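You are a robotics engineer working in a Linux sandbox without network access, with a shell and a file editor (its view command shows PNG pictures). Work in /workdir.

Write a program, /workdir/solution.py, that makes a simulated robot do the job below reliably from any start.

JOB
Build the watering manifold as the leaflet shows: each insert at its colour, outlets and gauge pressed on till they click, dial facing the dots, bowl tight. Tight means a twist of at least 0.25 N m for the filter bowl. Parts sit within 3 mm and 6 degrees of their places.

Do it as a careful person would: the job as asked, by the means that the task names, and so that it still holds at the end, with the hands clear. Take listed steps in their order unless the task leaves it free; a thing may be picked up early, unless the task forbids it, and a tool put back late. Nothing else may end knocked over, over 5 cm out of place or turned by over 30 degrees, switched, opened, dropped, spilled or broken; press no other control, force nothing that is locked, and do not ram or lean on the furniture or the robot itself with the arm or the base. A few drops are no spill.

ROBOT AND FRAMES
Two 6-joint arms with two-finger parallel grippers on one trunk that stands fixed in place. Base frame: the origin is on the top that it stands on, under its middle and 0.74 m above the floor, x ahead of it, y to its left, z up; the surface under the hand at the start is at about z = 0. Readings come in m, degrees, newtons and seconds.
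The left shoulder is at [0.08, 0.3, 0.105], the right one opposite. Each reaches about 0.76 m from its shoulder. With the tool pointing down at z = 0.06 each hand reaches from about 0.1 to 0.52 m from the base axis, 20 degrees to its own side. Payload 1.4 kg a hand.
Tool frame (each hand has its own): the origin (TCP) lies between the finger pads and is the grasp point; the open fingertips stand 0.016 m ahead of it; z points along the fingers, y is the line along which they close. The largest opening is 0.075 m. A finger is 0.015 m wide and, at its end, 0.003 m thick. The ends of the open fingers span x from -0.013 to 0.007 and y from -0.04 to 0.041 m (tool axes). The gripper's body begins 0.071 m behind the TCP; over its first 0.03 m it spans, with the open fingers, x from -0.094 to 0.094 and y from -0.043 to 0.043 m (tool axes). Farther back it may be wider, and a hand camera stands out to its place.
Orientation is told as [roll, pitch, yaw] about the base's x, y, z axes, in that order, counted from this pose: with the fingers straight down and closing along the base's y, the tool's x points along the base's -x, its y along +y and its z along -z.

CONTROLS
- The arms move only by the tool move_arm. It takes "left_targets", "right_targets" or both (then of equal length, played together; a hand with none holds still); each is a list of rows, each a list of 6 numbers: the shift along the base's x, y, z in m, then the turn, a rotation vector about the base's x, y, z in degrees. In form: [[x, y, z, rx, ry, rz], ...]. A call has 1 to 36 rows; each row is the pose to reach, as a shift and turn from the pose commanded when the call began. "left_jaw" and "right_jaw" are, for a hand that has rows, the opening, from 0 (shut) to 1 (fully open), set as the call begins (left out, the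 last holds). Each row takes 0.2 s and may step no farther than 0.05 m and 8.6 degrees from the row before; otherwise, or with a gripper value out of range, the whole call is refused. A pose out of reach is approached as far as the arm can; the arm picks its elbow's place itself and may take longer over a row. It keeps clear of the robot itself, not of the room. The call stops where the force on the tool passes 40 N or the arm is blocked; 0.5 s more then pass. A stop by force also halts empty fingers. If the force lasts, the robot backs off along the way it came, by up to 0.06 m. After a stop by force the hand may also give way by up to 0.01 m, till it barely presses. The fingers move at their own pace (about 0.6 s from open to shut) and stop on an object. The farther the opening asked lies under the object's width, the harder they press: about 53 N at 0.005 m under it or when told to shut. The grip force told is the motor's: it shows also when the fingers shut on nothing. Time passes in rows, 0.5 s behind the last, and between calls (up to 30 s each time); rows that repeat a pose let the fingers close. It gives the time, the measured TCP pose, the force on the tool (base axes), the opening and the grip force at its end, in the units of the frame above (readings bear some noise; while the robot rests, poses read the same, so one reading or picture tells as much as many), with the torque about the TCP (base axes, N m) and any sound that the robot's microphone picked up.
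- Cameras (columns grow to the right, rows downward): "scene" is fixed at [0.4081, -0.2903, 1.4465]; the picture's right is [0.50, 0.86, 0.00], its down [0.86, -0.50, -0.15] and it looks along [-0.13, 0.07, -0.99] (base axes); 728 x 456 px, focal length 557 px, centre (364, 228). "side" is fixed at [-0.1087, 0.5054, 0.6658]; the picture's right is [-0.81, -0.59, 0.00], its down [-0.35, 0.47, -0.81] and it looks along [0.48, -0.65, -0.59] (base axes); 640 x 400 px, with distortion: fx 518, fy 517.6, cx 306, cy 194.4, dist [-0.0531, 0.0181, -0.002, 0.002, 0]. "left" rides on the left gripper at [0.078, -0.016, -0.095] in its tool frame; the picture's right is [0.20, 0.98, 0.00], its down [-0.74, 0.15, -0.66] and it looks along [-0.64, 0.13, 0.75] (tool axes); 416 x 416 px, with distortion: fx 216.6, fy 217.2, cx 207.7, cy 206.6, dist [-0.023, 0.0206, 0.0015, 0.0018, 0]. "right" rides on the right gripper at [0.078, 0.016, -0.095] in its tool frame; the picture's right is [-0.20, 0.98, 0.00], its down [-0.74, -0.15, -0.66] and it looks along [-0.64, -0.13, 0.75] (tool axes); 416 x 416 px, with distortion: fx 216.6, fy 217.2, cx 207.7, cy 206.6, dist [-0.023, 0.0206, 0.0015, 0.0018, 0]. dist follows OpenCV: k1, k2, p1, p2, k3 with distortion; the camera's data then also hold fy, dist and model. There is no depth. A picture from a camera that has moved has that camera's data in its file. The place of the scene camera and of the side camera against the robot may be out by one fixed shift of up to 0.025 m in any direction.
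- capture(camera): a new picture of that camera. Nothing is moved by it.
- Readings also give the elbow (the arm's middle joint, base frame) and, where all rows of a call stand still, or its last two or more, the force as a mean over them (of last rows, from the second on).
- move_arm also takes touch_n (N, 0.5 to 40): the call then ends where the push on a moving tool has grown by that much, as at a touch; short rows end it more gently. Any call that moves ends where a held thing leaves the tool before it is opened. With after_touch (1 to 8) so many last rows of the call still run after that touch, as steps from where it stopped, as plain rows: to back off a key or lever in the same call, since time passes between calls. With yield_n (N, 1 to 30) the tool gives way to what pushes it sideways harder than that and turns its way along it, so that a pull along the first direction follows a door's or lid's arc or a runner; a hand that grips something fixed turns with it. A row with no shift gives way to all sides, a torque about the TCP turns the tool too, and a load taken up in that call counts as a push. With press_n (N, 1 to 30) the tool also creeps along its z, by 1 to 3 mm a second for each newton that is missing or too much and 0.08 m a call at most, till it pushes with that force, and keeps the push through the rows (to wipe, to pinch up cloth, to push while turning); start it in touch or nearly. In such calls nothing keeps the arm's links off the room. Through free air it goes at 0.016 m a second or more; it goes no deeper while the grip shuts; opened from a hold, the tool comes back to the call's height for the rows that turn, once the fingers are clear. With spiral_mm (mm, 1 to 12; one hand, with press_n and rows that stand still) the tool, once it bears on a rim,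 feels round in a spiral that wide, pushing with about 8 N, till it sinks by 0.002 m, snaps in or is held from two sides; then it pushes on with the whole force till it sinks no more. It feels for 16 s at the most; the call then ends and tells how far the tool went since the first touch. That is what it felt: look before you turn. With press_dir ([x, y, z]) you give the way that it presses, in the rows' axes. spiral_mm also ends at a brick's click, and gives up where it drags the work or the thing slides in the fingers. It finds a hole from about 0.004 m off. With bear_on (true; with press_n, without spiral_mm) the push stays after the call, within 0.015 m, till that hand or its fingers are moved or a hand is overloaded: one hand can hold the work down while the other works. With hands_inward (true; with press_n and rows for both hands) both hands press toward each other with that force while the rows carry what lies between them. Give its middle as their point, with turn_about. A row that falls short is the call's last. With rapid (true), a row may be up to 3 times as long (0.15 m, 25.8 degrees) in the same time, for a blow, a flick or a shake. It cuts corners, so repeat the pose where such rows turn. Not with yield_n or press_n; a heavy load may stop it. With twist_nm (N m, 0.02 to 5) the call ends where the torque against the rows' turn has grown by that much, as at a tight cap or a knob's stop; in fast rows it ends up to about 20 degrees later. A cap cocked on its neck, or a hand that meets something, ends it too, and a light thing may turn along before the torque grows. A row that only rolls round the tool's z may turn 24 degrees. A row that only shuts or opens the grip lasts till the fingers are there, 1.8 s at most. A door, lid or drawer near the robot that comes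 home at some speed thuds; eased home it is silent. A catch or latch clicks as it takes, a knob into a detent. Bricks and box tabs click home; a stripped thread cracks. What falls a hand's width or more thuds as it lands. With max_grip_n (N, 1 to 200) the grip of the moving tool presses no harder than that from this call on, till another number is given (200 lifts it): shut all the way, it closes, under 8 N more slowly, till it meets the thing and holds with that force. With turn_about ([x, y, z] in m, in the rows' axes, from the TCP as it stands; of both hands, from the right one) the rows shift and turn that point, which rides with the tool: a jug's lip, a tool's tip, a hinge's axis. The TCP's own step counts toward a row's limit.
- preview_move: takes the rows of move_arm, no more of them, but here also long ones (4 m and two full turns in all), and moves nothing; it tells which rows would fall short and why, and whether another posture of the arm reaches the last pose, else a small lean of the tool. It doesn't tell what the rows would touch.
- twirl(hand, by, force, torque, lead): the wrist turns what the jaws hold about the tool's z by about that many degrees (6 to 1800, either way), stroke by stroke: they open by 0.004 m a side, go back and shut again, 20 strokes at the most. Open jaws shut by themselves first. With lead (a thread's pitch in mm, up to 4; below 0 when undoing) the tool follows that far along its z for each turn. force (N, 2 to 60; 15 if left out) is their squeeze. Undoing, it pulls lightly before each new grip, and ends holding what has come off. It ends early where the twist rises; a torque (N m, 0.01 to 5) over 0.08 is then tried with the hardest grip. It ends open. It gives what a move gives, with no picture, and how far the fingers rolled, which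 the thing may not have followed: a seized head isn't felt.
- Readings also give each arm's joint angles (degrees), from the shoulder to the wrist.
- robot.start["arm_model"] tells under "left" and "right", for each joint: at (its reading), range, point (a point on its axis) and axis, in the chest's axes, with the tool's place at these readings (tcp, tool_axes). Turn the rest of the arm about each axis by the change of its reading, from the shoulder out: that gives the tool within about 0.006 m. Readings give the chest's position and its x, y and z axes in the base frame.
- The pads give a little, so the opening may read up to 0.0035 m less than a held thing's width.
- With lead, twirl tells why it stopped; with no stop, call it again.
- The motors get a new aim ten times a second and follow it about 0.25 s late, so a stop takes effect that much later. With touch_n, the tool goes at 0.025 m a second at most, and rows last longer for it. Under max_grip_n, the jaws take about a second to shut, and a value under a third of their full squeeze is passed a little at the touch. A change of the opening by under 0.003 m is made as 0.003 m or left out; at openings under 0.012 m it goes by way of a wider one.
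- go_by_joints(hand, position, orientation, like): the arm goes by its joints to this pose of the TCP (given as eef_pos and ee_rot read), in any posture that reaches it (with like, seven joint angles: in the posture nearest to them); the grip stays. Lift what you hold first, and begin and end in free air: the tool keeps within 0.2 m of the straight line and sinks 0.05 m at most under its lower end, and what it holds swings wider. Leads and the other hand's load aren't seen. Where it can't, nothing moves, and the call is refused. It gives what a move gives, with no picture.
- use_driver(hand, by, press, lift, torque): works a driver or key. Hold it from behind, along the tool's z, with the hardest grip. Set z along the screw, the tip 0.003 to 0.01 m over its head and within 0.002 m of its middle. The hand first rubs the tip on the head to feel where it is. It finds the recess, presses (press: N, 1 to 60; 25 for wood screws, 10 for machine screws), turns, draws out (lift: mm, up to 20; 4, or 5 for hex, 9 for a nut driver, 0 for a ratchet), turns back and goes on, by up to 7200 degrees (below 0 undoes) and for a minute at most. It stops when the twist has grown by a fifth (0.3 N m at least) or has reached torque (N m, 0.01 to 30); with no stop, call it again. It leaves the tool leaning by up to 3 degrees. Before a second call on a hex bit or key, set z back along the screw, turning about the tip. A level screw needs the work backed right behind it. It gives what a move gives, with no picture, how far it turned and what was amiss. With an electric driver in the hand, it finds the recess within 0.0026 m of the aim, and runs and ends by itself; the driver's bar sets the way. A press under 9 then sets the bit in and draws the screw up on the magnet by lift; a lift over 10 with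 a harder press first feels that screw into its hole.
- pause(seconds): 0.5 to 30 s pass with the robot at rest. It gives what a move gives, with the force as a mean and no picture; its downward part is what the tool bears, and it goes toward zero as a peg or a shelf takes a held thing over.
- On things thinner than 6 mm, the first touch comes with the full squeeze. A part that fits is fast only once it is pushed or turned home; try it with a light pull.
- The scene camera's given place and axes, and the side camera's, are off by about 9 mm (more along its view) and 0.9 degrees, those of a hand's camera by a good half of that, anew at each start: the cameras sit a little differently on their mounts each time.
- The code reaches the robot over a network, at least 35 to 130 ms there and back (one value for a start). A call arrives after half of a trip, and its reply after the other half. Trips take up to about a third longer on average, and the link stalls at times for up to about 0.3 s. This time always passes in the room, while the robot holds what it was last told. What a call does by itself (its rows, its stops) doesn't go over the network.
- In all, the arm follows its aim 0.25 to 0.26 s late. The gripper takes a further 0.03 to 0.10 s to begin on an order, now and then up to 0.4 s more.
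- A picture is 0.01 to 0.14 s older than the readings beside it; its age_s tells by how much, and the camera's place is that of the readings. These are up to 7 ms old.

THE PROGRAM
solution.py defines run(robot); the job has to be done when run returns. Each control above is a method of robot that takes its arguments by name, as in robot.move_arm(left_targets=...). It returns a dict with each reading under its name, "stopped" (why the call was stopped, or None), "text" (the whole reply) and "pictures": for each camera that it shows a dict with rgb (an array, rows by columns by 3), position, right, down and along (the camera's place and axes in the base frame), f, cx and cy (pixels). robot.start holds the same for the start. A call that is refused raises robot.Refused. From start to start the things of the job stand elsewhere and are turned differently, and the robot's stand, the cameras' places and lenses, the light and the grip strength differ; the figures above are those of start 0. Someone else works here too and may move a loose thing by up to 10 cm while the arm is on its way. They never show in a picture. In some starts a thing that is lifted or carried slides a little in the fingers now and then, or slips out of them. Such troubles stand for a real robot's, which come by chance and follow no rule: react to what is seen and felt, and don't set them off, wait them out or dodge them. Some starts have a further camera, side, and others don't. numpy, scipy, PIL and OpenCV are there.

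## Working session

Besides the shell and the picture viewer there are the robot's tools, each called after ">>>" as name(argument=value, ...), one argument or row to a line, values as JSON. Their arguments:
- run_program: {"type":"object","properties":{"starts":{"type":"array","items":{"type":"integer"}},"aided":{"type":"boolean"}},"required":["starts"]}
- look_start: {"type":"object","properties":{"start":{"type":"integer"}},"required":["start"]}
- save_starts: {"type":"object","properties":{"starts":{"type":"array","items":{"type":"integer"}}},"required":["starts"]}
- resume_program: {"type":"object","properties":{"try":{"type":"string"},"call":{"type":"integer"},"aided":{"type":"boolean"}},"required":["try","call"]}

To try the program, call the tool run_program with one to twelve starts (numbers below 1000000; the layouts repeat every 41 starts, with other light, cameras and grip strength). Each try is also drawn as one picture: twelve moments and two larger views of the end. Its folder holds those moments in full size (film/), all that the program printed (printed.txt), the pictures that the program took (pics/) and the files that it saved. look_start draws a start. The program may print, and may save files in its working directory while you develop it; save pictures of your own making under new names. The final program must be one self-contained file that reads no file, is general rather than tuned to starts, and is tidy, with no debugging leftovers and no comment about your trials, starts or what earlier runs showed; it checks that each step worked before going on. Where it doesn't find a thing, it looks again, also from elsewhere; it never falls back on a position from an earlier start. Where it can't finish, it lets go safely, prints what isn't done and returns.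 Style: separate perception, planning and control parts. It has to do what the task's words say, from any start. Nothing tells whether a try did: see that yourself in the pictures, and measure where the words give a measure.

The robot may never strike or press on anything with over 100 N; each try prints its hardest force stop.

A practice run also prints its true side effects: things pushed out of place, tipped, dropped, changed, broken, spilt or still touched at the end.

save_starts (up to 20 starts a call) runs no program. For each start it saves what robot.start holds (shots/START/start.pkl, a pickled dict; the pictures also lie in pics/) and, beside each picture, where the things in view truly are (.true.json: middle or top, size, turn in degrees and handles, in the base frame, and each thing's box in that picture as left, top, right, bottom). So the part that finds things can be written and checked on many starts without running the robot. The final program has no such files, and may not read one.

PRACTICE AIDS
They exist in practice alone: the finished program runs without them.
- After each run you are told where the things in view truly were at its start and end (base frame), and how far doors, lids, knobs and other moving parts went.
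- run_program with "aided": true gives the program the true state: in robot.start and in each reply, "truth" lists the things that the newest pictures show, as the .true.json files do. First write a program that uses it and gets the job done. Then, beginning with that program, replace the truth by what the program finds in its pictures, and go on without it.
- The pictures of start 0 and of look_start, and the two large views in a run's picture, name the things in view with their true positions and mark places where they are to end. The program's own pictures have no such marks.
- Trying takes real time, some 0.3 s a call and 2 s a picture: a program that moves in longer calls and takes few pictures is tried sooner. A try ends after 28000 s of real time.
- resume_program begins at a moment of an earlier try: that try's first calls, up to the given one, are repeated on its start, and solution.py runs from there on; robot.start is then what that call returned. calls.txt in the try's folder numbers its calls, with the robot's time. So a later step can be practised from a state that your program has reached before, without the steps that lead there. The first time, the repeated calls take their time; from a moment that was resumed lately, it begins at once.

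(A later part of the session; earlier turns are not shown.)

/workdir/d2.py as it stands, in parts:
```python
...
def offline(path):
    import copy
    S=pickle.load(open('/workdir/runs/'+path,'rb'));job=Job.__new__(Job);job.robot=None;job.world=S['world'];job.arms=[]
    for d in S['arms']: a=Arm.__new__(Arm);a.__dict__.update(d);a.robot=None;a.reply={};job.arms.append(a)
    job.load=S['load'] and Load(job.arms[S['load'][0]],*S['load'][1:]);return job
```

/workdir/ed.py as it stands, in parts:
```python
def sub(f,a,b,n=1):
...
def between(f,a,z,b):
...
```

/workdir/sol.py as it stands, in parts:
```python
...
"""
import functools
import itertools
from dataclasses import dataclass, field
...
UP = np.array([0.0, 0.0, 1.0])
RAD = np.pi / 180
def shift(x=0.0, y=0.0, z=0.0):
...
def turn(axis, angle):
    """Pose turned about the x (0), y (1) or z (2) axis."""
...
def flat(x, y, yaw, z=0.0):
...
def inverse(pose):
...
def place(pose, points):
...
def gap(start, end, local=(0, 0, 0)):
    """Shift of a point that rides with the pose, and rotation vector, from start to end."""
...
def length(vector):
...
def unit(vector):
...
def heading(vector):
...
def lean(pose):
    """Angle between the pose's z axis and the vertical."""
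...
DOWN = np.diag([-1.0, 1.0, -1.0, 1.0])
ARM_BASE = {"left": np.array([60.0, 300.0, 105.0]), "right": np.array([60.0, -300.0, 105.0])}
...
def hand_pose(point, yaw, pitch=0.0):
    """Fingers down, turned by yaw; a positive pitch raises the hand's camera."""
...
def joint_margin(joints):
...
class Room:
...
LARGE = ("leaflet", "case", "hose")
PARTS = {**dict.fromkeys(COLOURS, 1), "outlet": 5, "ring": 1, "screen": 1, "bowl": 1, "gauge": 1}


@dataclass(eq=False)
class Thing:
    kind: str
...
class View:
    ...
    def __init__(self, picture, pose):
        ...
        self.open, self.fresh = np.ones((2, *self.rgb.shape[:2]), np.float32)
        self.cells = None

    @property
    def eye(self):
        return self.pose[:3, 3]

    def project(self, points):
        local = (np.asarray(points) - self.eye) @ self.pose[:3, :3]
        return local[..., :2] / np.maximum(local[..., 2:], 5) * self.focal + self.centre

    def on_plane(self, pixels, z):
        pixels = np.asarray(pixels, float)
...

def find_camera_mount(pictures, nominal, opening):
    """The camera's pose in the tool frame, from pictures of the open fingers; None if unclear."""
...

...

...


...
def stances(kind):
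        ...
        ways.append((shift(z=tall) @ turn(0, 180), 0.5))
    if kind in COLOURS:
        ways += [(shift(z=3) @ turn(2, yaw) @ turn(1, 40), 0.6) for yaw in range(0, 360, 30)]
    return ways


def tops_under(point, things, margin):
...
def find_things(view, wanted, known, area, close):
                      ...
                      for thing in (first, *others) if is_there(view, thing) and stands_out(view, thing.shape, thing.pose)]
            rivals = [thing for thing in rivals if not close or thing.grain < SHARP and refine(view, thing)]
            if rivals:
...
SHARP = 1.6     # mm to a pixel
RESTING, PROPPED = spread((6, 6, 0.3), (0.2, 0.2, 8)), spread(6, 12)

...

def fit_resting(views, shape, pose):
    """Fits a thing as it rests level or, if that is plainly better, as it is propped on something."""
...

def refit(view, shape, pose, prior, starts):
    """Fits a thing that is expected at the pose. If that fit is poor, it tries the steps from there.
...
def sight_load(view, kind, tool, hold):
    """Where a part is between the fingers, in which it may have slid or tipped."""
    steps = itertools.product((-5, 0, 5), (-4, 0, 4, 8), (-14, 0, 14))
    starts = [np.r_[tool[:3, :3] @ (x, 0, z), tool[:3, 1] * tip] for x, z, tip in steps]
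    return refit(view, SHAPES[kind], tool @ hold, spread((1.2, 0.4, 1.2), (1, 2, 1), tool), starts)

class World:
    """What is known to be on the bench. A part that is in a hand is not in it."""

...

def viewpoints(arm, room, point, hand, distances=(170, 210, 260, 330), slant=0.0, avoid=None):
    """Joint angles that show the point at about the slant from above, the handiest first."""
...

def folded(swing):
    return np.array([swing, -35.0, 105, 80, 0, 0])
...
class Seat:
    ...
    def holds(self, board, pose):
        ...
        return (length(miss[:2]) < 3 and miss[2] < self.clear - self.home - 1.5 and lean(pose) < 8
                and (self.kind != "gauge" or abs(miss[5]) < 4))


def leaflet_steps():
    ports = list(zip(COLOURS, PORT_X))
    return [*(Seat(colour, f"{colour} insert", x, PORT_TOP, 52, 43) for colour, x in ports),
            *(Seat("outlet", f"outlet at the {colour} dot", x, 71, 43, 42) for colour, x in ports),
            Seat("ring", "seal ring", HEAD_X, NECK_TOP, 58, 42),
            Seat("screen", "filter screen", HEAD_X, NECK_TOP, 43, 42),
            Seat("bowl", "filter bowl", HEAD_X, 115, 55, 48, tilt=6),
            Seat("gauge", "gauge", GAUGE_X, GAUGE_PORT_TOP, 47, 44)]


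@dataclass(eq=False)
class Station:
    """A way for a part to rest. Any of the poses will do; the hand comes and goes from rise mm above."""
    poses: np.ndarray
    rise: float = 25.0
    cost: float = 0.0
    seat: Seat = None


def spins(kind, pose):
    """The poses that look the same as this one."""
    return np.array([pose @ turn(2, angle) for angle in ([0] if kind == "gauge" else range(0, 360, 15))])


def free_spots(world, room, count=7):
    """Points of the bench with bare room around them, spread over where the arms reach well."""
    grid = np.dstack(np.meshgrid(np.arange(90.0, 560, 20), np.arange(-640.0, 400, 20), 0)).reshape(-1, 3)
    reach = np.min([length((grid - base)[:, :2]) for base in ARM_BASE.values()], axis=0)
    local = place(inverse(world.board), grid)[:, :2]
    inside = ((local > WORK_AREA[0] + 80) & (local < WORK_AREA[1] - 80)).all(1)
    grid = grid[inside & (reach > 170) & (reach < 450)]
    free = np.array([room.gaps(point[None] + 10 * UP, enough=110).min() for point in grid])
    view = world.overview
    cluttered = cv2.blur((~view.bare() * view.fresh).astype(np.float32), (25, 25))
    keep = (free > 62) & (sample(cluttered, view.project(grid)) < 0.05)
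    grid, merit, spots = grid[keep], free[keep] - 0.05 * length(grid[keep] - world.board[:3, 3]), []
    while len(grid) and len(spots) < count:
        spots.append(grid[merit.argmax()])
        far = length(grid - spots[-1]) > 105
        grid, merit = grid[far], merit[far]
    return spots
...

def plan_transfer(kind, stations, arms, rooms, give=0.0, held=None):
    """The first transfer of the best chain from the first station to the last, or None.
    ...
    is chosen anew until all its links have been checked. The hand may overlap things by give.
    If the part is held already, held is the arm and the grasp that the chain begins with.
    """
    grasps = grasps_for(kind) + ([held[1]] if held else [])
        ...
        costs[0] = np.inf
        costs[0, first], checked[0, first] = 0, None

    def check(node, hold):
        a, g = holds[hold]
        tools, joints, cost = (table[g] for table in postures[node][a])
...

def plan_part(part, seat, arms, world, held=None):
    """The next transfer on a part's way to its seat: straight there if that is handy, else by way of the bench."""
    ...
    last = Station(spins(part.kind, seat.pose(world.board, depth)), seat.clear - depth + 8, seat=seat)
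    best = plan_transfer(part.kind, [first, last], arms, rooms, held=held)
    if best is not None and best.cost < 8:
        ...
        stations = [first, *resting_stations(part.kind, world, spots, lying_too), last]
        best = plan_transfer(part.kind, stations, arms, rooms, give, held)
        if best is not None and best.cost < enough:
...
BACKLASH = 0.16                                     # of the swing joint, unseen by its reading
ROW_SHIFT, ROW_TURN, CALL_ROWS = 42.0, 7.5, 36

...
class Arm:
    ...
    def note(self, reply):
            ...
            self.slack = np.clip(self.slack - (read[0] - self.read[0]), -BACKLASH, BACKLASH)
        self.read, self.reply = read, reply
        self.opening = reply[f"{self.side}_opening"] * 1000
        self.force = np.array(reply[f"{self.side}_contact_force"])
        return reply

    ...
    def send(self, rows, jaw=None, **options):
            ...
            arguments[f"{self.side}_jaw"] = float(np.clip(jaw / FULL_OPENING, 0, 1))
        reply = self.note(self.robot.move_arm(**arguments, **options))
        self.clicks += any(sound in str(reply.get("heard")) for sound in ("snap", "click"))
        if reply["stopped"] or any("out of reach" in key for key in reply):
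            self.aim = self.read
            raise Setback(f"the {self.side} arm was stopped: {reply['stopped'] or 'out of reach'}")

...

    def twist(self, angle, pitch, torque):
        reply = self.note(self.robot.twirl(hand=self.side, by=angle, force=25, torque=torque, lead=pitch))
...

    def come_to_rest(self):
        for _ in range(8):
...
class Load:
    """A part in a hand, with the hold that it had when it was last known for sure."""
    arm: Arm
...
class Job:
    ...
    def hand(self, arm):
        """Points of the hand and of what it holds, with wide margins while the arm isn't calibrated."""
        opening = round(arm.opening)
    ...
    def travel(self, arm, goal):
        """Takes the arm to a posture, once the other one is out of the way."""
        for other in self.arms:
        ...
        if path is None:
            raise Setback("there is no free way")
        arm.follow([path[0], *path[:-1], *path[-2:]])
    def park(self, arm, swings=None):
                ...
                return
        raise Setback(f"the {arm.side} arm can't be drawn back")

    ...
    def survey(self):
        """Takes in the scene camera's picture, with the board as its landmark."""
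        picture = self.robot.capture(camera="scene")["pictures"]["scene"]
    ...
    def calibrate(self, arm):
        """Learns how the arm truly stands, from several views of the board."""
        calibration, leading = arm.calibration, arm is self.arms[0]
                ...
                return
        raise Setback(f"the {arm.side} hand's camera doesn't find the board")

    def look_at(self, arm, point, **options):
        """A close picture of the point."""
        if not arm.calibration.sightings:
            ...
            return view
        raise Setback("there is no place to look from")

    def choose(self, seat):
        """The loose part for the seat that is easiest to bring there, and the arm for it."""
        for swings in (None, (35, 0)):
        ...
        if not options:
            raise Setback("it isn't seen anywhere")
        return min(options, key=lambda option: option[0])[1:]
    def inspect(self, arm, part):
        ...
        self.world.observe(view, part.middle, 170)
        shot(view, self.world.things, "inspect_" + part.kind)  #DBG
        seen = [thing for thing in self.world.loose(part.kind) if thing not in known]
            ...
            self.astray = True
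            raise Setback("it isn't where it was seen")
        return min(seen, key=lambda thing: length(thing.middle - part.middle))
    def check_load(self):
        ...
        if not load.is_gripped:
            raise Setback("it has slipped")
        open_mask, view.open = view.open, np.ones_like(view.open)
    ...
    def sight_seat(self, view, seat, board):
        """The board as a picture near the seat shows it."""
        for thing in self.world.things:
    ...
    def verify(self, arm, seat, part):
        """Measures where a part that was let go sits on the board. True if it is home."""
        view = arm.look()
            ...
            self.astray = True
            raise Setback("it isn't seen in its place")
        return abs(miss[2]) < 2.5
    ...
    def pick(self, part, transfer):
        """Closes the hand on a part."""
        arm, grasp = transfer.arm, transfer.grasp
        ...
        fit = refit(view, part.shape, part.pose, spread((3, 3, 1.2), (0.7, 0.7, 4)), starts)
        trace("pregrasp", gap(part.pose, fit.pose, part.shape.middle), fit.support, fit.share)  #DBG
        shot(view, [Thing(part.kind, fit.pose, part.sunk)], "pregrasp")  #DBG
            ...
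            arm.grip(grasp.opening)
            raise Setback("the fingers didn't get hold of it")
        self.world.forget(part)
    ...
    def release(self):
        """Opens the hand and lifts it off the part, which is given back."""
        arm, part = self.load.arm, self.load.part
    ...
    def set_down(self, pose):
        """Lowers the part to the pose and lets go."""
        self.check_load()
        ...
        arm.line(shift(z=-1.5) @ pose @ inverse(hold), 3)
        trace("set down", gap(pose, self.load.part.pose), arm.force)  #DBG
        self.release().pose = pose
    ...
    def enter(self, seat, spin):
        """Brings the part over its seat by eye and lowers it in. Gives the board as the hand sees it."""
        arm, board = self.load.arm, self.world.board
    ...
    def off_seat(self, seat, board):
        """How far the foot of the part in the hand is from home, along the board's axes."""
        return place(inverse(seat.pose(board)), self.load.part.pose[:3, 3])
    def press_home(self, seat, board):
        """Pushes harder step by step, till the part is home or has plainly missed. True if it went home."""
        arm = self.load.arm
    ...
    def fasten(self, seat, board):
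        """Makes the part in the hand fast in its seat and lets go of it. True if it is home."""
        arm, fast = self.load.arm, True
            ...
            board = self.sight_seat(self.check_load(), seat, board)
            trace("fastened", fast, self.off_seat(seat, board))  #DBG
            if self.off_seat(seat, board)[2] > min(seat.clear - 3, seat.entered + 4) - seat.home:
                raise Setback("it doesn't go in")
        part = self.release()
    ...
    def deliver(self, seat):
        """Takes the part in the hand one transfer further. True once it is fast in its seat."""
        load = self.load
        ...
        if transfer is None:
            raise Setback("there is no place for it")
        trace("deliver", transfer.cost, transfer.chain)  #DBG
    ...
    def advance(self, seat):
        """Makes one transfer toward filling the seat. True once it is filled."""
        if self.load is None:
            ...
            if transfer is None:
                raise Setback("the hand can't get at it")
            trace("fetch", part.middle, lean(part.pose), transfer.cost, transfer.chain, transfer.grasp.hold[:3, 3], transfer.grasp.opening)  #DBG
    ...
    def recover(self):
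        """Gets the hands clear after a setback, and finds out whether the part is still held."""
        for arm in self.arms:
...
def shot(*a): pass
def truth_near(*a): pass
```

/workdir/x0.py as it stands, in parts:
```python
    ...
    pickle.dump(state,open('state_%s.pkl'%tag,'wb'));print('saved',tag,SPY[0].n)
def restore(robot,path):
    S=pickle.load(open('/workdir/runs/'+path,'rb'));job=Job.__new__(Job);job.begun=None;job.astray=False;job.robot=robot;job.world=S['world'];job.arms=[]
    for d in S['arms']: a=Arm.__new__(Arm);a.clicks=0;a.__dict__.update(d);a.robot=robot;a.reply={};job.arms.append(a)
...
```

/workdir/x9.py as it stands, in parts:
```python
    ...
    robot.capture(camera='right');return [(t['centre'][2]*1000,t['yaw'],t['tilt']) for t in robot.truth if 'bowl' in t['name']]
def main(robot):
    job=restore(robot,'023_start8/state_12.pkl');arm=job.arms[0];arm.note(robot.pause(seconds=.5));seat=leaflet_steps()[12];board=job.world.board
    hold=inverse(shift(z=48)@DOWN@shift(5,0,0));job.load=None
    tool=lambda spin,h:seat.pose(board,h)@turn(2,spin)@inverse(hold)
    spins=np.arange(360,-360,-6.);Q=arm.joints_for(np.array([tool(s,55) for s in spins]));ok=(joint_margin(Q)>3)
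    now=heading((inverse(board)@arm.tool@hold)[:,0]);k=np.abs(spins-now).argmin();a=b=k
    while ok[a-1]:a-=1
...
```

View /workdir/v/a.png

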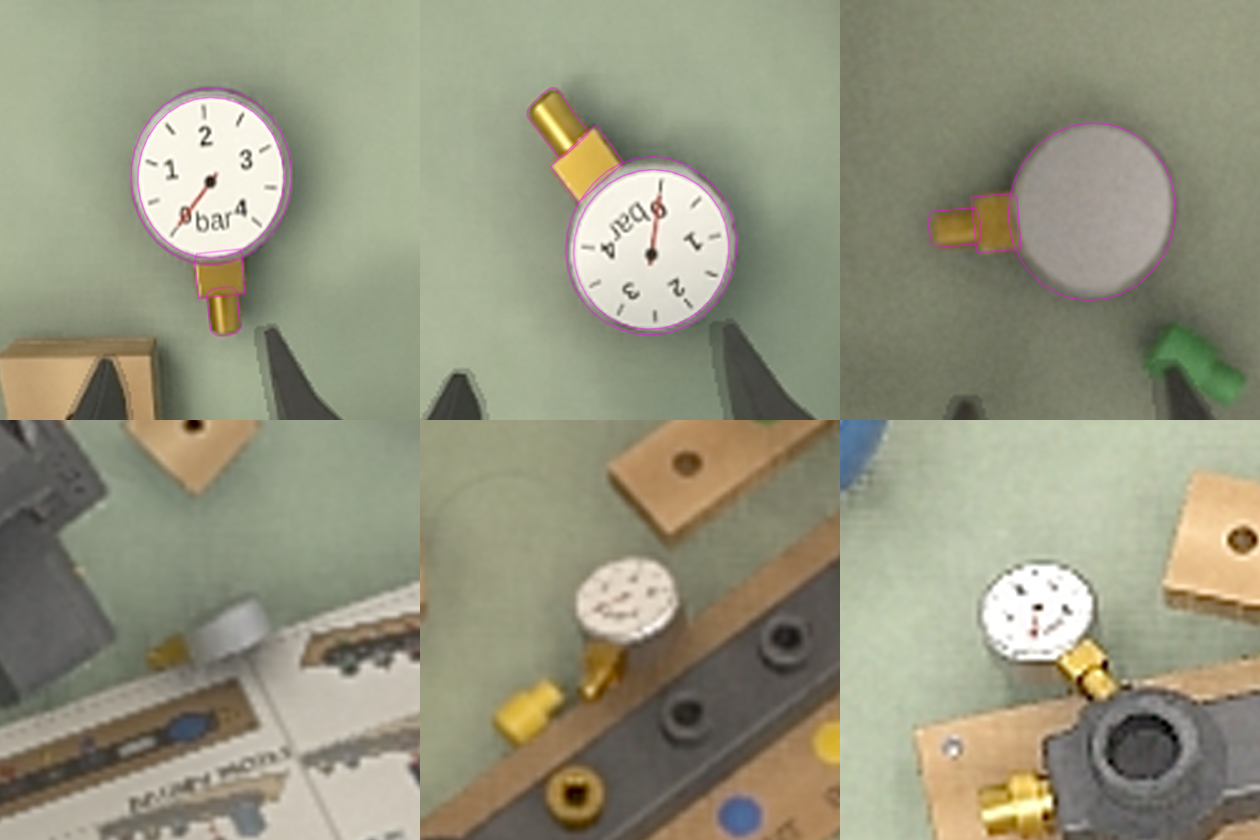

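```bash
cd /workdir && python3 - <<'E'
from ed import *
# --- perception
sub('c','''    if kind in COLOURS:
        ways += [(shift(z=3) @ turn(2, yaw) @ turn(1, 40), 0.6) for yaw in range(0, 360, 30)]
''','''    if kind in COLOURS:
        ways += [(shift(z=3) @ turn(2, yaw) @ turn(1, 40), 0.6) for yaw in range(0, 360, 30)]
    if kind == "gauge":
        ways += [(shift(z=4.3) @ turn(2, yaw) @ turn(1, 67), 0.9) for yaw in yaws]
''')
sub('c','thing.grain < SHARP and refine(view, thing)]','thing.grain < SHARP and refine(view, thing, known)]')
sub('c','RESTING, PROPPED = spread((6, 6, 0.3), (0.2, 0.2, 8)), spread(6, 12)','RESTING, PROPPED = spread((6, 6, 0.3), (0.2, 0.2, 8)), spread((6, 6, 0.5), 12)')
between('c','def fit_resting(','def refit(','''def fit_resting(view, shape, pose, props):
    """Fits a thing as it rests by itself or, if that is plainly better, as it leans on one of the props."""
    level = propped = fit_shape([view], shape, pose, RESTING, reaches=(4, 3, 2, 2))
    if level.share > 0.8 or props.gaps(place(level.pose, shape.points)).min() > 5:
        return level
    floor, sight = place(pose, shape.points)[:, 2].min(), place(pose, shape.middle) - view.eye
    for reach in (5, 4, 3, 2, 2, 2):
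        rise = floor - place(propped.pose, shape.points)[:, 2].min()
        propped = fit_shape([view], shape, shift(*sight * rise / sight[2]) @ propped.pose, PROPPED, reaches=(reach,))
    return propped if propped.share > level.share + 0.12 and propped.share > 0.55 else level


def refine(view, thing, known):
    """Fits a thing to the edges of a close picture. False if they don't bear it out."""
    fit = fit_shape([view], thing.shape, thing.pose, RESTING, reaches=(4, 3, 2))
    if thing.kind == "bowl":
        fit.pose = ribs_uppermost(view, fit.pose)
    if thing.kind == "gauge" and abs(facing(view, fit.pose)) > 0.4:
        fit.pose = dial_as_seen(view, fit.pose)
    if thing.kind in PARTS:
        props = Room([solid for other in known if length(other.middle - thing.middle) > 15 or other.kind != thing.kind
                      for solid in other.solids])
        fit = fit_resting(view, thing.shape, fit.pose, props)
    trace("   refine", thing.kind, thing.middle, "lean", lean(thing.pose).round(), lean(fit.pose).round(), thing.sunk, fit.support, fit.share)  #DBG
    thing.pose, thing.share = fit.pose, fit.share
    return fit.share > 0.4 and fit.support > 12


''')
sub('c','''        self.cells = None

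    @property
    def eye''','''        self.cells = None

    def without(self, points):
        """The same view with a convex thing hidden."""
        view = copy.copy(self)
        view.open, view.fresh = self.open.copy(), self.fresh.copy()
        view.hide(points, 3)
        return view

    @property
    def eye''')
sub('a','import functools\n','import copy\nimport functools\n')
sub('c','''    steps = itertools.product((-5, 0, 5), (-4, 0, 4, 8), (-14, 0, 14))
''','''    view = copy.copy(view)
    view.open = np.ones_like(view.open)
    steps = itertools.product((-5, 0, 5), (-4, 0, 4, 8), (-14, 0, 14))
''')
sub('c','''class World:
''','''def sight_placed(view, part):
    """Where a part is that was last seen resting near its pose."""
    starts = [np.r_[x, y, 0, 0, 0, 0] for x in (-5, 0, 5) for y in (-5, 0, 5)]
    tipping = 3 if is_propped(part) else 0.7
    return refit(view, part.shape, part.pose, spread((3, 3, 1.2), (tipping, tipping, 4)), starts)


def sight_seated(view, kind, home):
    """Where a part is that was put into its seat, in which it may stand too high."""
    shape = Thing(kind, home, kind in PEGS).shape
    starts = [np.r_[0, 0, z, 0, 0, 0] for z in (-4, 4, 8, 12)]
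    return refit(view, shape, home, spread((0.5, 0.5, 6), (2, 2, 10)), starts)


class World:
''')
sub('b','''PARTS = {**dict''','''PEGS = (*COLOURS, "screen", "gauge")        # parts that go into a hole
PARTS = {**dict''')
# --- planning
between('d','def viewpoints(','def folded(','''def viewpoints(arm, room, point, hand, distances=(170, 210, 260, 330), slant=0.0, avoid=None, axis=None):
    """Joint angles that show the point at about the slant from above, the handiest first.

    They keep away from the eye that is to be avoided, and look along the axis if one is given.
    """
    radial = heading(point - ARM_BASE[arm.side])
    options = np.array(list(itertools.product(distances, range(-105, 106, 15), range(-65, 36, 10), (-25, 0, 25))))
    tools = np.array([hand_pose(point, radial + yaw, pitch) @ turn(0, roll) for _, yaw, pitch, roll in options])
    joints, sights = aimed(arm, point, tools, options[:, 0])
    cost = (options[:, 0] / 50 + np.abs(np.arccos(-sights[:, 2]) / RAD - slant) / 12
            + length((joints - arm.joints) / 120) + np.abs(options[:, 3]) / 50 + stretch(joints))
    if avoid is not None:
        cost += 6 * np.exp(-length(sights - unit(point - avoid)) ** 2 / 0.25)
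    if axis is not None:
        cost += 25 * np.maximum(0.6 - np.abs(sights @ axis), 0)
    reachable = np.flatnonzero(joint_margin(joints) > 3)
    for k in reachable[np.argsort(cost[reachable])]:
        height, gaps = clearances(arm, room, joints[k], hand)
        ray = point - np.outer(np.arange(55, options[k, 0], 8), sights[k])
        if height > 45 and gaps.min() > 20 and room.gaps(ray).min() > 6:
            yield joints[k]


def calibration_views(arm, room, board, hand, seed, count=9):
    """Postures that show the board and differ much from one another, in the order of a short tour."""
    random = np.random.default_rng(seed)
    points = place(board, random.uniform((-240, -10, 30), (80, -10, 30), (4000, 3)))
    tools = np.array([hand_pose(point, heading(point - ARM_BASE[arm.side]) + random.uniform(-100, 100),
                                random.uniform(-55, 35)) @ turn(0, random.uniform(-30, 30)) for point in points])
    distances = np.linspace(170, 420, len(points))
    joints, sights = aimed(arm, points, tools, distances)
    options = []
    for k in np.flatnonzero((joint_margin(joints) > 5) & (stretch(joints) < 1) & (sights[:, 2] < -0.55)):
        if distances[k] > 300 and len(options) > 150:
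            break
        height, gaps = clearances(arm, room, joints[k], hand)
        if height > 85 and gaps.min() > 20:
            options.append(joints[k])
    if not options:
        return []
    options, weights = np.array(options), np.array([1.5, 1, 1, 1, 1.5, 0.6])
    plainest = np.argmin(np.abs(options[:, 4:]).sum(1) + np.abs(options[:, 1:4].sum(1) - 165))
    chosen = [options[plainest]]
    while len(chosen) < count:
        chosen.append(options[np.min([length((options - other) * weights) for other in chosen], axis=0).argmax()])
    tour = [chosen.pop(0)]
    while chosen:
        tour.append(chosen.pop(np.argmin(length(np.array(chosen) - tour[-1]))))
    return tour


def bench_grid(world, spacing, nearest, farthest):
    """Points of the work area at such a distance from an arm's foot."""
    grid = np.dstack(np.meshgrid(np.arange(70.0, 720, spacing), np.arange(-760.0, 500, spacing), 0)).reshape(-1, 3)
    reach = np.min([length((grid - base)[:, :2]) for base in ARM_BASE.values()], axis=0)
    local = place(inverse(world.board), grid)[:, :2]
    inside = ((local > WORK_AREA[0] + 80) & (local < WORK_AREA[1] - 80)).all(1)
    return grid[inside & (reach > nearest) & (reach < farthest)]


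def search_points(world, start):
    """Where to look for a lost part, from the start outward."""
    large = Room([solid for thing in world.things if thing.kind in ("board", "leaflet", "case") for solid in thing.solids])
    points = [point for point in bench_grid(world, 150, 60, 640) + 15 * UP if large.gaps(point[None]).min() > -20]
    return sorted([start, *points], key=lambda point: length(point - start))


''')
between('d','''    grid = np.dstack(np.meshgrid(np.arange(90.0, 560, 20)''','''    free = np.array(''','''    grid = bench_grid(world, 20, 170, 450)
''')
between('d','def leaflet_steps(','@dataclass(eq=False)\nclass Station','''def leaflet_steps():
    """The seats that each step of the leaflet fills."""
    ports = list(zip(COLOURS, PORT_X))
    return [[Seat(colour, f"{colour} insert", x, PORT_TOP, 52, 43) for colour, x in ports],
            [Seat("outlet", f"outlet at the {colour} dot", x, 71, 43, 42) for colour, x in ports],
            [Seat("ring", "seal ring", HEAD_X, NECK_TOP, 58, 42)],
            [Seat("screen", "filter screen", HEAD_X, NECK_TOP, 43, 42)],
            [Seat("bowl", "filter bowl", HEAD_X, 115, 57, 48, tilt=6)],
            [Seat("gauge", "gauge", GAUGE_X, GAUGE_PORT_TOP, 47, 44)]]


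def over_seat(seat, board, hold, mount, spin, height):
    """The tool's pose for a part at this height over its seat.

    A peg comes to its hole along the camera's line of sight, since a picture tells well what
    is in line, but not so well how far off it is.
    """
    tool = seat.pose(board, height) @ turn(2, spin) @ inverse(hold)
    if seat.kind in PEGS:
        sight = tool[:3, :3] @ (hold - mount)[:3, 3]
        slope = sight[:2] / max(-sight[2], length(sight[:2]))
        tool[:2, 3] -= slope * np.clip(height - seat.clear, -1.5, 4)
    return tool


def stroke_ends(arm, room, hand, tool_at, now):
    """The spins between which the hand can turn freely, to either side of the present one."""
    ends = []
    for step in (6, -6):
        spin = now
        while abs(spin - now) < 260:
            joints = arm.joints_for(tool_at(spin + step))
            if joint_margin(joints) < 3 or clearances(arm, room, joints, hand)[1].min() < 3:
                break
            spin += step
        ends.append(spin)
    return ends


''')
sub('d','def plan_transfer(kind, stations, arms, rooms, give=0.0, held=None):','def plan_transfer(kind, stations, arms, rooms, give=0.0, held=None, regrasp=False):')
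sub('d','''    If the part is held already, held is the arm and the grasp that the chain begins with.
''','''    If the part is held already, held is the arm and the grasp that the chain begins with;
    with regrasp, that grasp doesn't go on to the last station.
''')
sub('d','''        costs[0, first], checked[0, first] = 0, None
''','''        costs[0, first], checked[0, first] = 0, None
        costs[-1, first] += np.inf if regrasp else 0
        costs[1:, len(grasps) - 1::len(grasps)][:, arms.index(held[0]) == np.arange(len(arms))[::-1]] = np.inf
''') if 0 else None
sub('d','''        costs[0, first], checked[0, first] = 0, None
''','''        costs[0, first], checked[0, first] = 0, None
        costs[-1, first] += np.inf if regrasp else 0
''')
sub('d','def plan_part(part, seat, arms, world, held=None):','def plan_part(part, seat, arms, world, held=None, regrasp=False):')
sub('d','best = plan_transfer(part.kind, [first, last], arms, rooms, held=held)','best = plan_transfer(part.kind, [first, last], arms, rooms, 0, held, regrasp)')
sub('d','best = plan_transfer(part.kind, stations, arms, rooms, give, held)','best = plan_transfer(part.kind, stations, arms, rooms, give, held, regrasp)')
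open('src/d_planning.py','a').write('''

def plan_put_down(part, arms, world, held):
    """A transfer that lays the held part on a free spot of the bench, or None."""
    rooms = [room_for(arm, arms, world, part) for arm in arms]
    for station in resting_stations(part.kind, world, free_spots(world, rooms[0]), True):
        transfer = plan_transfer(part.kind, [Station(spins(part.kind, part.pose)), station], arms, rooms, 2, held)
        if transfer is not None:
            return transfer
    return None
''')
# --- control
between('e','    def twist(','    def come_to_rest','''    def descend(self, tools):
        """Lowers the tool through the poses, two at a time, till it stays behind them since it bears on something."""
        for k in range(0, len(tools), 2):
            self.follow([self.joints_for(tool) for tool in tools[k:k + 2]])
            if self.tool[2, 3] - tools[k:k + 2][-1][2, 3] > STALL:
                break

    def relax(self):
        """Stops bearing on what the hand touches."""
        self.play([self.read])

''')
sub('e','ROW_SHIFT, ROW_TURN','STALL = 3.0                                         # mm that a tool stays behind when it is held up\nROW_SHIFT, ROW_TURN') if 0 else None
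sub('e','ROW_SHIFT, ROW_TURN, CALL_ROWS = ','STALL = 3.0                                         # how far the tool stays behind once it is held up\nROW_SHIFT, ROW_TURN, CALL_ROWS = ')
sub('e','''        self.force = np.array(reply[f"{self.side}_contact_force"])
''','''        self.twist = reply[f"{self.side}_ft_torque"][2]
        self.force = np.array(reply[f"{self.side}_contact_force"])  #DBG
''')
sub('e','self.read, self.reply = read, reply','self.read = read\n        self.reply = reply  #DBG')
sub('e','''        reply = self.note(self.robot.move_arm(**arguments, **options))
''','''        try:
            reply = self.note(self.robot.move_arm(**arguments, **options))
        except self.robot.Refused as refusal:
            raise Setback(f"a move was refused: {refusal}") from refusal
''')
E
cat > src/f_job.py <<'E'


# ======================================================================================
# The job
# ======================================================================================

GRIP_FORCE = {"screen": 15, "bowl": 30}
CLICKING = ("outlet", "gauge")
PUSHES = (5, 10, 16, 22, 28, 34)        # N
RETRY_OFFSETS = (0, 1.5, -1.5)          # toward the camera's side, for the tries with one grasp
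THREAD_PITCH, THREAD_TURNS = 3.0, 3.2
BOWL_HOLD, BOWL_OPENING = inverse(shift(z=48) @ DOWN @ shift(5, 0, 0)), 64
# The bowl is run on with a grip that slips before the thread can suffer, then tightened with firmer ones.
# The twists are readings, which hold some 0.1 N m of the wrist's own friction.
RUNNING_GRIP, TIGHTENING_GRIPS, SNUG_TWIST, TIGHT_TWIST = 12, (24, 40), 0.24, 0.55


@dataclass
class Load:
    """A part in a hand, with the hold that it had when it was last known for sure."""
    arm: Arm
    kind: str
    grasp: Grasp
    anchor: np.ndarray
    misses: int = 0

    @property
    def part(self):
        return Thing(self.kind, self.arm.tool @ self.grasp.hold)

    @property
    def is_gripped(self):
        return -3.5 < self.arm.opening - self.grasp.width < 4


class Job:
    def __init__(self, robot):
        self.robot = robot
        self.arms = [Arm(robot, "right"), Arm(robot, "left")]
        self.arms[1].reluctance = 2.5
        self.world = None
        self.load = None
        self.begun = None           # the part that was let go last, while it is known to be there
        self.astray = None          # where a part was last known that has gone to some other place

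    # ----- Getting about. -----

    def room(self, arm, without=None):
        return room_for(arm, self.arms, self.world, without)

    def hand(self, arm):
        """Points of the hand and of what it holds, with wide margins while the arm isn't calibrated."""
        opening = round(arm.opening)
        points, margins = hand_points(arm.side, opening, opening)
        if self.load is not None and self.load.arm is arm:
            held = place(self.load.grasp.hold, SHAPES[self.load.kind].points[::4])
            points, margins = np.vstack([points, held]), np.r_[margins, np.ones(len(held))]
        return points, margins + (30 if len(arm.calibration.sightings) < 4 else 0)

    def nearest_arm(self, point):
        return min(self.arms, key=lambda arm: length(point - ARM_BASE[arm.side]) + 60 * arm.reluctance)

    def travel(self, arm, goal):
        """Takes the arm to a posture, once the other one is out of the way."""
        for other in self.arms:
            if other is not arm and length(other.joints - other.waiting) > 5:
                self.park(other)
        path = plan_route(arm, self.room(arm), goal, self.hand(arm))
        if path is None:
            raise Setback("there is no free way")
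        arm.follow([path[0], *path[:-1], *path[-2:]])

    def park(self, arm, swings=None):
        for swing in swings or ((-55, -20, 20) if arm.side == "right" else (20, 0, -20)):
            path = plan_route(arm, self.room(arm), folded(swing), self.hand(arm))
            if path is not None:
                arm.follow(path)
                arm.waiting = arm.joints
                return
        raise Setback(f"the {arm.side} arm can't be drawn back")

    # ----- Seeing. -----

    def hide_robot(self, view, arms):
        hide_robot(view, {arm.side: arm.joints + arm.calibration.error(arm.joints) for arm in arms}, 20)

    def survey(self):
        """Takes in the scene camera's picture, with the board as its landmark."""
        picture = self.robot.capture(camera="scene")["pictures"]["scene"]
        view = View(picture, told_camera(picture))
        seen = find_board(view).pose
        if self.world is None:
            self.world = World(flat(*seen[:2, 3], heading(seen[:, 0])))
        view.pose = self.world.board @ inverse(seen) @ view.pose
        self.hide_robot(view, self.arms)
        view.picture = picture  #DBG
        self.world.survey(view)
        shot(view, self.world.things, "survey")  #DBG

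    def calibrate(self, arm):
        """Learns how the arm truly stands, from several views of the board."""
        calibration, leading = arm.calibration, arm is self.arms[0]
        for tour in range(3):
            if len(calibration.sightings) >= 6:
                return
            for posture in calibration_views(arm, self.room(arm), self.world.board, self.hand(arm), tour):
                self.travel(arm, posture)
                view, board = arm.look(), self.world.board
                pivot = view.on_plane([view.centre - (0, 60)], 30)[0]
                doubt = np.interp(len(calibration.sightings), (0, 1, 4), (70, 25, 10))
                fit = sight_board(view, board, self.world.mounted(), pivot, doubt)
                trace("calibrate", posture.round(), fit and (fit.support, fit.share, gap(board, fit.pose, place(inverse(board), pivot))))  #DBG
                if fit is not None:
                    calibration.add(arm.joints, view, fit, place(inverse(board), pivot))
                    self.world.move(calibration.solve(board, leading) @ inverse(board))
        if len(calibration.sightings) < 6:
            arm.reluctance += 5
            raise Setback(f"the {arm.side} hand's camera doesn't find the board")

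    def look_at(self, arm, point, **options):
        """A close picture of the point."""
        self.calibrate(arm)
        for posture in itertools.islice(viewpoints(arm, self.room(arm), point, self.hand(arm), **options), 1):
            self.travel(arm, posture)
            view = arm.look()
            self.hide_robot(view, [other for other in self.arms if other is not arm])
            return view
        raise Setback("there is no place to look from")

    def search(self, kind):
        """Looks over the bench again, from above and then from near by, till a part of the kind is seen."""
        start, self.astray = self.world.board[:3, 3] if self.astray is None else self.astray, None
        for swings in (None, (35, 0)):
            self.park(self.arms[0], swings)
            self.park(self.arms[1])
            self.survey()
            if self.world.loose(kind):
                return
        for point in search_points(self.world, start * (1, 1, 0) + 15 * UP):
            with contextlib.suppress(Setback):
                view = self.look_at(self.nearest_arm(point), point, distances=(230, 280))
                self.world.observe(view, point, 220)
                shot(view, self.world.things, "search_" + kind)  #DBG
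            if self.world.loose(kind):
                return
        raise Setback("it isn't seen anywhere")

    def choose(self, seat):
        """The loose part for the seat that is easiest to bring there, and the arm for it."""
        if self.astray is not None or not self.world.loose(seat.kind):
            self.search(seat.kind)
        options = []
        for part in self.world.loose(seat.kind):
            transfer = plan_part(part, seat, self.arms, self.world)
            options.append((transfer.cost, part, transfer.arm) if transfer else (np.inf, part, self.nearest_arm(part.middle)))
        return min(options, key=lambda option: option[0])[1:]

    def sight_part(self, arm, part, **options):
        """Takes in a close picture of a part and its neighbours. Gives it, and the part as it shows there or None."""
        view, known = self.look_at(arm, part.middle, **options), list(self.world.things)
        self.world.observe(view, part.middle, 170)
        shot(view, self.world.things, "inspect_" + part.kind)  #DBG
        seen = [thing for thing in self.world.loose(part.kind) if thing not in known]
        if seen:
            self.world.forget(part)
        return view, min(seen, key=lambda thing: length(thing.middle - part.middle), default=None)

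    def inspect(self, arm, part):
        """The part as close pictures show it."""
        view, seen = self.sight_part(arm, part, slant=35 if part.kind == "bowl" and not 45 < lean(part.pose) < 135 else 15)
        if seen is None:
            view, seen = self.sight_part(arm, part, slant=30, avoid=view.eye, distances=(210, 260, 330))
        if seen is not None and seen.kind == "gauge" and abs(facing(view, seen.pose)) < 0.45:
            view, seen = self.sight_part(arm, seen, slant=45, axis=seen.pose[:3, 1])
        if seen is None:
            self.world.forget(part)
            self.world.phantoms += [part] * (part.grain > SHARP)
            self.astray = part.middle
            raise Setback("it isn't where it was seen")
        return seen

    def check_load(self):
        """Measures how the part sits in the hand; gives the rest of the picture."""
        load = self.load
        arm, view = load.arm, load.arm.look()
        if not load.is_gripped:
            raise Setback("it has slipped")
        fit = sight_load(view, load.kind, arm.tool, load.anchor)
        hold = inverse(arm.tool) @ fit.pose
        slide = gap(load.anchor, hold, SHAPES[load.kind].middle)
        trace("load", slide, fit.support, fit.share, arm.opening)  #DBG
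        shot(view, [Thing(load.kind, fit.pose)], "load")  #DBG
        if fit.share > 0.35:
            load.grasp.hold = hold
            if length(slide * (1, 1, 1, 0.5, 0.5, 0.5)) > 4:
                load.anchor = hold
        return view.without(load.part.points)

    def sight_seat(self, view, seat, board):
        """The board as a picture near the seat shows it."""
        fit = sight_board(view, board, self.world.mounted(), place(board, (seat.x, 0, 50)), 2.5)
        trace("sight", fit and (fit.support, fit.share, gap(board, fit.pose, (seat.x, 0, 50))))  #DBG
        return fit.pose if fit else board

    def views_of(self, arm, seat, part):
        """Pictures of a part in its seat that are slanted enough to tell its height, as many as are asked for."""
        view = arm.look()
        if seat.kind != "gauge" and unit(view.eye - part.middle)[2] < np.cos(22 * RAD):
            yield view
        for _ in range(2):
            across = self.world.board[:3, 1]
            view = self.look_at(arm, part.middle, slant=50, avoid=view.eye, axis=across)
            yield view

    def verify(self, arm, seat, part):
        """Measures where a part that was let go sits on the board. True if it is home."""
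        for view in self.views_of(arm, seat, part):
            board = self.sight_seat(view.without(part.points), seat, self.world.board)
            fit = sight_seated(view, seat.kind, seat.pose(board))
            if seat.kind == "gauge" and abs(facing(view, fit.pose)) > 0.4:
                fit.pose = dial_as_seen(view, fit.pose)
            trace("verify", seat.name, gap(seat.pose(np.eye(4)), inverse(board) @ fit.pose), fit.support, fit.share, truth_near(fit.pose))  #DBG
            shot(view, [Thing(part.kind, fit.pose, part.kind in PEGS)], "verify")  #DBG
            if fit.share > 0.4:
                part.pose, part.sunk, self.begun = self.world.board @ inverse(board) @ fit.pose, seat.kind in PEGS, part
                if seat.is_filled(self.world.board, part.pose):
                    return True
        if self.begun is not part:
            self.world.forget(part)
            self.astray = part.middle
            raise Setback("it isn't seen in its place")
        return False

    # ----- Handling. -----

    def pick(self, part, transfer):
        """Closes the hand on a part."""
        arm, grasp, self.begun = transfer.arm, transfer.grasp, None
        self.calibrate(arm)
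        arm.grip(grasp.opening + 20)
        self.travel(arm, arm.joints_for(shift(z=25) @ transfer.pick))
        view = arm.look()
        fit = sight_placed(view, part)
        trace("pregrasp", gap(part.pose, fit.pose, part.shape.middle), fit.support, fit.share)  #DBG
        shot(view, [Thing(part.kind, fit.pose, part.sunk)], "pregrasp")  #DBG
        if fit.share < 0.35 or fit.support < 20:
            raise Setback("it isn't where it was seen")
        goal = fit.pose @ inverse(part.pose) @ transfer.pick
        part.pose = fit.pose
        arm.line(shift(z=16) @ goal, jaw=grasp.opening)
        arm.settle(shift(z=16) @ goal, 1.2, (0, 0, 10), 3)
        arm.line(goal, 8)
        arm.settle(goal, 1.0, (0, 0, 10), 3)
        miss = gap(goal, arm.tool)  #DBG
        hold = between_fingers(inverse(arm.tool) @ goal @ grasp.hold, grasp.hold)
        arm.grip(0, GRIP_FORCE.get(part.kind, 200))
        trace("gripped", arm.opening, miss, arm.force)  #DBG
        load = Load(arm, part.kind, Grasp(hold, grasp.width, grasp.opening), hold)
        if not load.is_gripped:
            arm.grip(grasp.opening)
            raise Setback("the fingers didn't get hold of it")
        self.world.forget(part)
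        self.load = load

    def release(self):
        """Opens the hand and lifts it off the part, which is given back."""
        arm, part = self.load.arm, self.load.part
        arm.grip(self.load.grasp.opening)
        self.load = None
        self.world.things.append(part)
        arm.line(shift(z=25) @ arm.tool)
        return part

    def carry(self, transfer):
        """Takes the part in the hand to just over where the transfer puts it. Gives its pose there."""
        self.travel(transfer.arm, transfer.arm.joints_for(shift(z=transfer.station.rise) @ transfer.put))
        return transfer.put @ self.load.grasp.hold

    def set_down(self, pose):
        """Lowers the part to the pose and lets go."""
        self.check_load()
        arm, hold = self.load.arm, self.load.grasp.hold
        tool = pose @ inverse(hold)
        arm.line(shift(z=6) @ tool)
        arm.settle(shift(z=6) @ tool, 1.2, place(hold, SHAPES[self.load.kind].middle), 2)
        arm.descend([shift(z=z) @ tool for z in (3, 0, -2, -4, -6, -8)])
        arm.relax()
        trace("set down", gap(pose, self.load.part.pose), arm.force)  #DBG
        self.begun = self.release()
        self.begun.pose = pose

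    def enter(self, seat, spin):
        """Brings the part over its seat by eye and lowers it in. Gives the board as the hand sees it."""
        load, arm, board = self.load, self.load.arm, self.world.board

        def tool_at(height):
            tool = over_seat(seat, board, load.grasp.hold, arm.calibration.mount, spin, height)
            return shift(*RETRY_OFFSETS[load.misses % len(RETRY_OFFSETS)] * np.cross(tool[:3, 1], -UP)) @ tool

        for rise, tries in ((8, 0), (3, 4), (3, 4)):
            board = self.sight_seat(self.check_load(), seat, board)
            goal = tool_at(seat.clear + rise)
            if length(gap(arm.tool, goal)[:3]) > 3:
                arm.line(goal)
            arm.settle(goal, 0.7, load.grasp.hold[:3, 3], tries)
        trace("aligned", gap(goal, arm.tool, load.grasp.hold[:3, 3]))  #DBG
        load.misses += 1
        arm.follow([arm.joints_for(tool_at(height)) for height in (seat.clear + 1, seat.clear - 1.5)])
        if seat.kind != "ring":
            arm.descend([tool_at(height) for height in np.arange(seat.clear - 3, seat.home - 6, -2.0)])
        trace("lowered", self.off_seat(seat, board), arm.force)  #DBG
        return board

    def off_seat(self, seat, board):
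        """How far the foot of the part in the hand is from home, along the board's axes."""
        return place(inverse(seat.pose(board)), self.load.part.pose[:3, 3])

    def press_home(self, seat, board):
        """Pushes harder step by step, till the part is home or has plainly missed. True if it went home."""
        arm, foot = self.load.arm, self.load.grasp.hold[:3, 3]
        for force in PUSHES:
            if seat.kind in CLICKING and arm.clicks:
                break
            arm.push(force, foot)
            height = seat.home + self.off_seat(seat, board)[2]
            trace("push", force, self.off_seat(seat, board), lean(self.load.part.pose), arm.force)  #DBG
            if force > 15 and height > seat.clear - force / 7:
                break
            if force > 20 and height < seat.home + 2 and seat.kind not in CLICKING:
                break
        arm.push(0, foot)
        return seat.kind not in CLICKING or arm.clicks > 0

    def screw_down(self, seat, board):
        """Turns the bowl on, stroke by stroke. True once it is tight."""
        arm, height = self.load.arm, seat.entered
        spin = heading((inverse(board) @ arm.tool @ BOWL_HOLD)[:, 0])

        def tool_at(angle, sunk=0.0):
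            return seat.pose(board, height - sunk) @ turn(2, angle) @ inverse(BOWL_HOLD)

        def turn_to(angle, gripping=True):
            angles = np.linspace(spin, angle, int(abs(angle - spin) / 7) + 2)[1:]
            sunk = (1 + THREAD_PITCH * (first - angles) / 360) * gripping
            arm.follow([arm.joints_for(tool_at(*step)) for step in zip(angles, sunk)])
            trace("  turn", angle, arm.twist, arm.opening, arm.reply[arm.side + "_grasp_force"], arm.force)  #DBG
            return angle

        hand = hand_points(arm.side, self.load.grasp.width, BOWL_OPENING)
        first, last = stroke_ends(arm, self.room(arm), hand, tool_at, spin)
        self.load.grasp.opening, turned = BOWL_OPENING, 0.0
        while first - last > 40 and turned < 360 * (THREAD_TURNS + 2):
            arm.grip(BOWL_OPENING)
            spin = turn_to(first, gripping=False)
            arm.settle(tool_at(first), 0.8)
            arm.grip(0, RUNNING_GRIP)
            while spin > last + 20 and (spin == first or arm.twist < SNUG_TWIST):
                spin = turn_to(max(spin - 40, last + 18))
            for force in TIGHTENING_GRIPS if arm.twist >= SNUG_TWIST else ():
                arm.grip(0, force)
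                for _ in range(6):
                    spin = turn_to(spin - 1.5)
                    if arm.twist > TIGHT_TWIST:
                        arm.relax()
                        return True
            turned += first - spin
        return False

    def fasten(self, seat, board):
        """Makes the part in the hand fast in its seat and lets go of it. True if it is home."""
        arm, fast = self.load.arm, True
        if seat.kind in (*COLOURS, *CLICKING):
            fast = self.press_home(seat, board)
        if seat.kind != "ring" and not arm.clicks:
            arm.relax()
            board = self.sight_seat(self.check_load(), seat, board)
            trace("fastened", fast, self.off_seat(seat, board))  #DBG
            if seat.home + self.off_seat(seat, board)[2] > min(seat.clear - 4, seat.entered + 12):
                raise Setback("it doesn't go in")
        if seat.kind == "bowl":
            fast = self.screw_down(seat, board)
        part = self.release()
        part.pose = seat.pose(self.world.board)
        part.mounted = self.verify(arm, seat, part) and fast
        if part.mounted:
            part.pose, self.begun = seat.pose(self.world.board), None
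        return part.mounted

    def deliver(self, seat):
        """Takes the part in the hand one transfer further. True once it is fast in its seat."""
        load = self.load
        regrasp = load.misses >= len(RETRY_OFFSETS)
        transfer = plan_part(load.part, seat, self.arms, self.world, (load.arm, load.grasp), regrasp)
        if transfer is None:
            raise Setback("there is no place for it")
        trace("deliver", transfer.cost, transfer.chain)  #DBG
        pose = self.carry(transfer)
        if transfer.station.seat is None:
            self.set_down(pose)
            return False
        load.arm.clicks = 0
        return self.fasten(seat, self.enter(seat, heading((inverse(self.world.board) @ pose)[:, 0])))

    def advance(self, seat):
        """Makes one transfer toward filling the seat. True once it is filled."""
        if self.load is None:
            known = self.begun is not None and self.begun.kind == seat.kind
            part = self.begun if known else self.inspect(*reversed(self.choose(seat)))
            transfer, self.begun = plan_part(part, seat, self.arms, self.world), None
            if transfer is None:
                raise Setback("the hand can't get at it")
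            trace("fetch", part.middle, lean(part.pose), transfer.cost, transfer.chain, transfer.grasp.hold[:3, 3], transfer.grasp.opening)  #DBG
            self.pick(part, transfer)
            if seat.holds(self.world.board, part.pose) and transfer.station.seat is not None:
                transfer.arm.clicks = 0
                return self.fasten(seat, self.world.board)
            transfer.arm.line(shift(z=25) @ transfer.arm.tool, 6)
            self.check_load()
        return self.deliver(seat)

    def recover(self):
        """Gets the hands clear after a setback, and finds out whether the part is still held."""
        for arm in self.arms:
            if length(arm.joints - arm.waiting) > 5:
                with contextlib.suppress(Setback):
                    arm.follow([raised(arm, arm.joints, self.hand(arm), min(arm.tool[2, 3] + 15, 150))])
        if self.load is not None and self.load.arm.opening < 2:
            self.load, self.astray = None, self.load.part.middle

    def put_away(self):
        """Puts down a part that is still in a hand."""
        for _ in range(3):
            if self.load is not None:
                transfer = plan_put_down(self.load.part, self.arms, self.world, (self.load.arm, self.load.grasp))
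                try:
                    if transfer is not None:
                        self.set_down(self.carry(transfer))
                except Setback:
                    self.recover()

    # ----- The whole job. -----

    def fill(self, seat):
        """True once the seat is filled."""
        trace("=====", seat.name)  #DBG
        for _ in range(10):
            try:
                if self.advance(seat):
                    return True
            except Setback as setback:
                print(f"{seat.name}: {setback}")
                trace("SETBACK", setback)  #DBG
                self.recover()
        self.put_away()
        return False

    def prepare(self):
        self.survey()
        self.park(self.arms[1])
        self.calibrate(self.arms[0])
        self.park(self.arms[0])
        self.survey()

    def build(self, steps):
        """Fills the seats step by step, and strikes each off. Within a step, one that fails gets another turn."""
        self.prepare()
        for seats in steps:
            for seat in seats * 2:
                if seat in seats and self.load is None and self.fill(seat):
                    seats.remove(seat)
                    checkpoint(self, seat)  #DBG
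            if seats:
                return

    def withdraw(self):
        self.put_away()
        for arm in self.arms:
            with contextlib.suppress(Setback):
                self.park(arm)


def run(robot):
    job, steps = Job(robot), leaflet_steps()
    try:
        job.build(steps)
    except Setback as setback:
        print(f"Stopped: {setback}")
    job.withdraw()
    left = [seat.name for seats in steps for seat in seats]
    print("Not done: " + ", ".join(left) if left else "The manifold is built.")
E
python3 - <<'E'
import sys;sys.path.insert(0,'/workdir')
from ed import *
sub('a','import copy\n','import contextlib\nimport copy\n')
sub('d','''                and (self.kind != "gauge" or abs(miss[5]) < 4))
''','''                and (self.kind != "gauge" or abs(miss[5]) < 4))

    def is_filled(self, board, pose):
        return self.holds(board, pose) and abs(pose[2, 3] - self.home) < 2.5 and lean(pose) < 5
''')
s=open('/workdir/build.py').read().replace("def truth_near(*a): pass\n","def truth_near(*a): pass\ndef checkpoint(*a): pass\n");open('/workdir/build.py','w').write(s)
s=open('/workdir/x0.py').read()
s=s.replace("def restore(","sol.checkpoint=lambda job,seat:save(job,seat.name.replace(' at the','').replace(' ','_'))\ndef restore(").replace("job.astray=False","job.astray=None")
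open('/workdir/x0.py','w').write(s)
open('/workdir/xa.py','w').write('''def main(robot):
    prep=Job.prepare
    def p(job): prep(job);save(job,'prep');print([(t.kind,t.middle.round().tolist()) for t in job.world.things])
    Job.prepare=p
    sol.run(robot)
''')
E
cd /workdir; python3 build.py x0.py xa.py; for f in runs/023_start*/p*inspect_gauge.pkl; do r=$(echo $f|sed 's/runs.0*\([0-9]*\)_start\([0-9]*\).p0*\([0-9]*\)_.*/\1:\2\/\3/'); python3 t15.py $r; done 2>&1 | grep -e '->' -e Err -e File| cut -c1-200; python3 -m pyflakes sol.py 2>&1 | head
```

```text
   -> [(array([ 478., -104.,   10.]), 90, np.float64(-1.0), 0.74)] [(array([ 491., -108.,   10.]), 90)]
   -> [(array([ 190., -417.,   10.]), 90, np.float64(-1.0), 0.42)] [(array([ 202., -419.,   10.]), 90)]
   -> [(array([ 525., -210.,   10.]), 90, np.float64(1.0), 0.46)] [(array([ 536., -214.,   10.]), 90)]
   -> [(array([ 526., -210.,   10.]), 90, np.float64(1.0), 0.54)] [(array([ 536., -214.,   10.]), 90)]
   -> [] [(array([ 342., -120.,   80.]), 0)]
   -> [(array([ 373., -265.,   33.]), 0, np.float64(-0.0), 0.63)] [(array([ 393., -267.,   34.]), 0)]
   -> [(array([ 355., -208.,   33.]), 0, np.float64(0.0), 0.79)] [(array([ 353., -207.,   34.]), 0)]
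python3.13: No module named pyflakes
```

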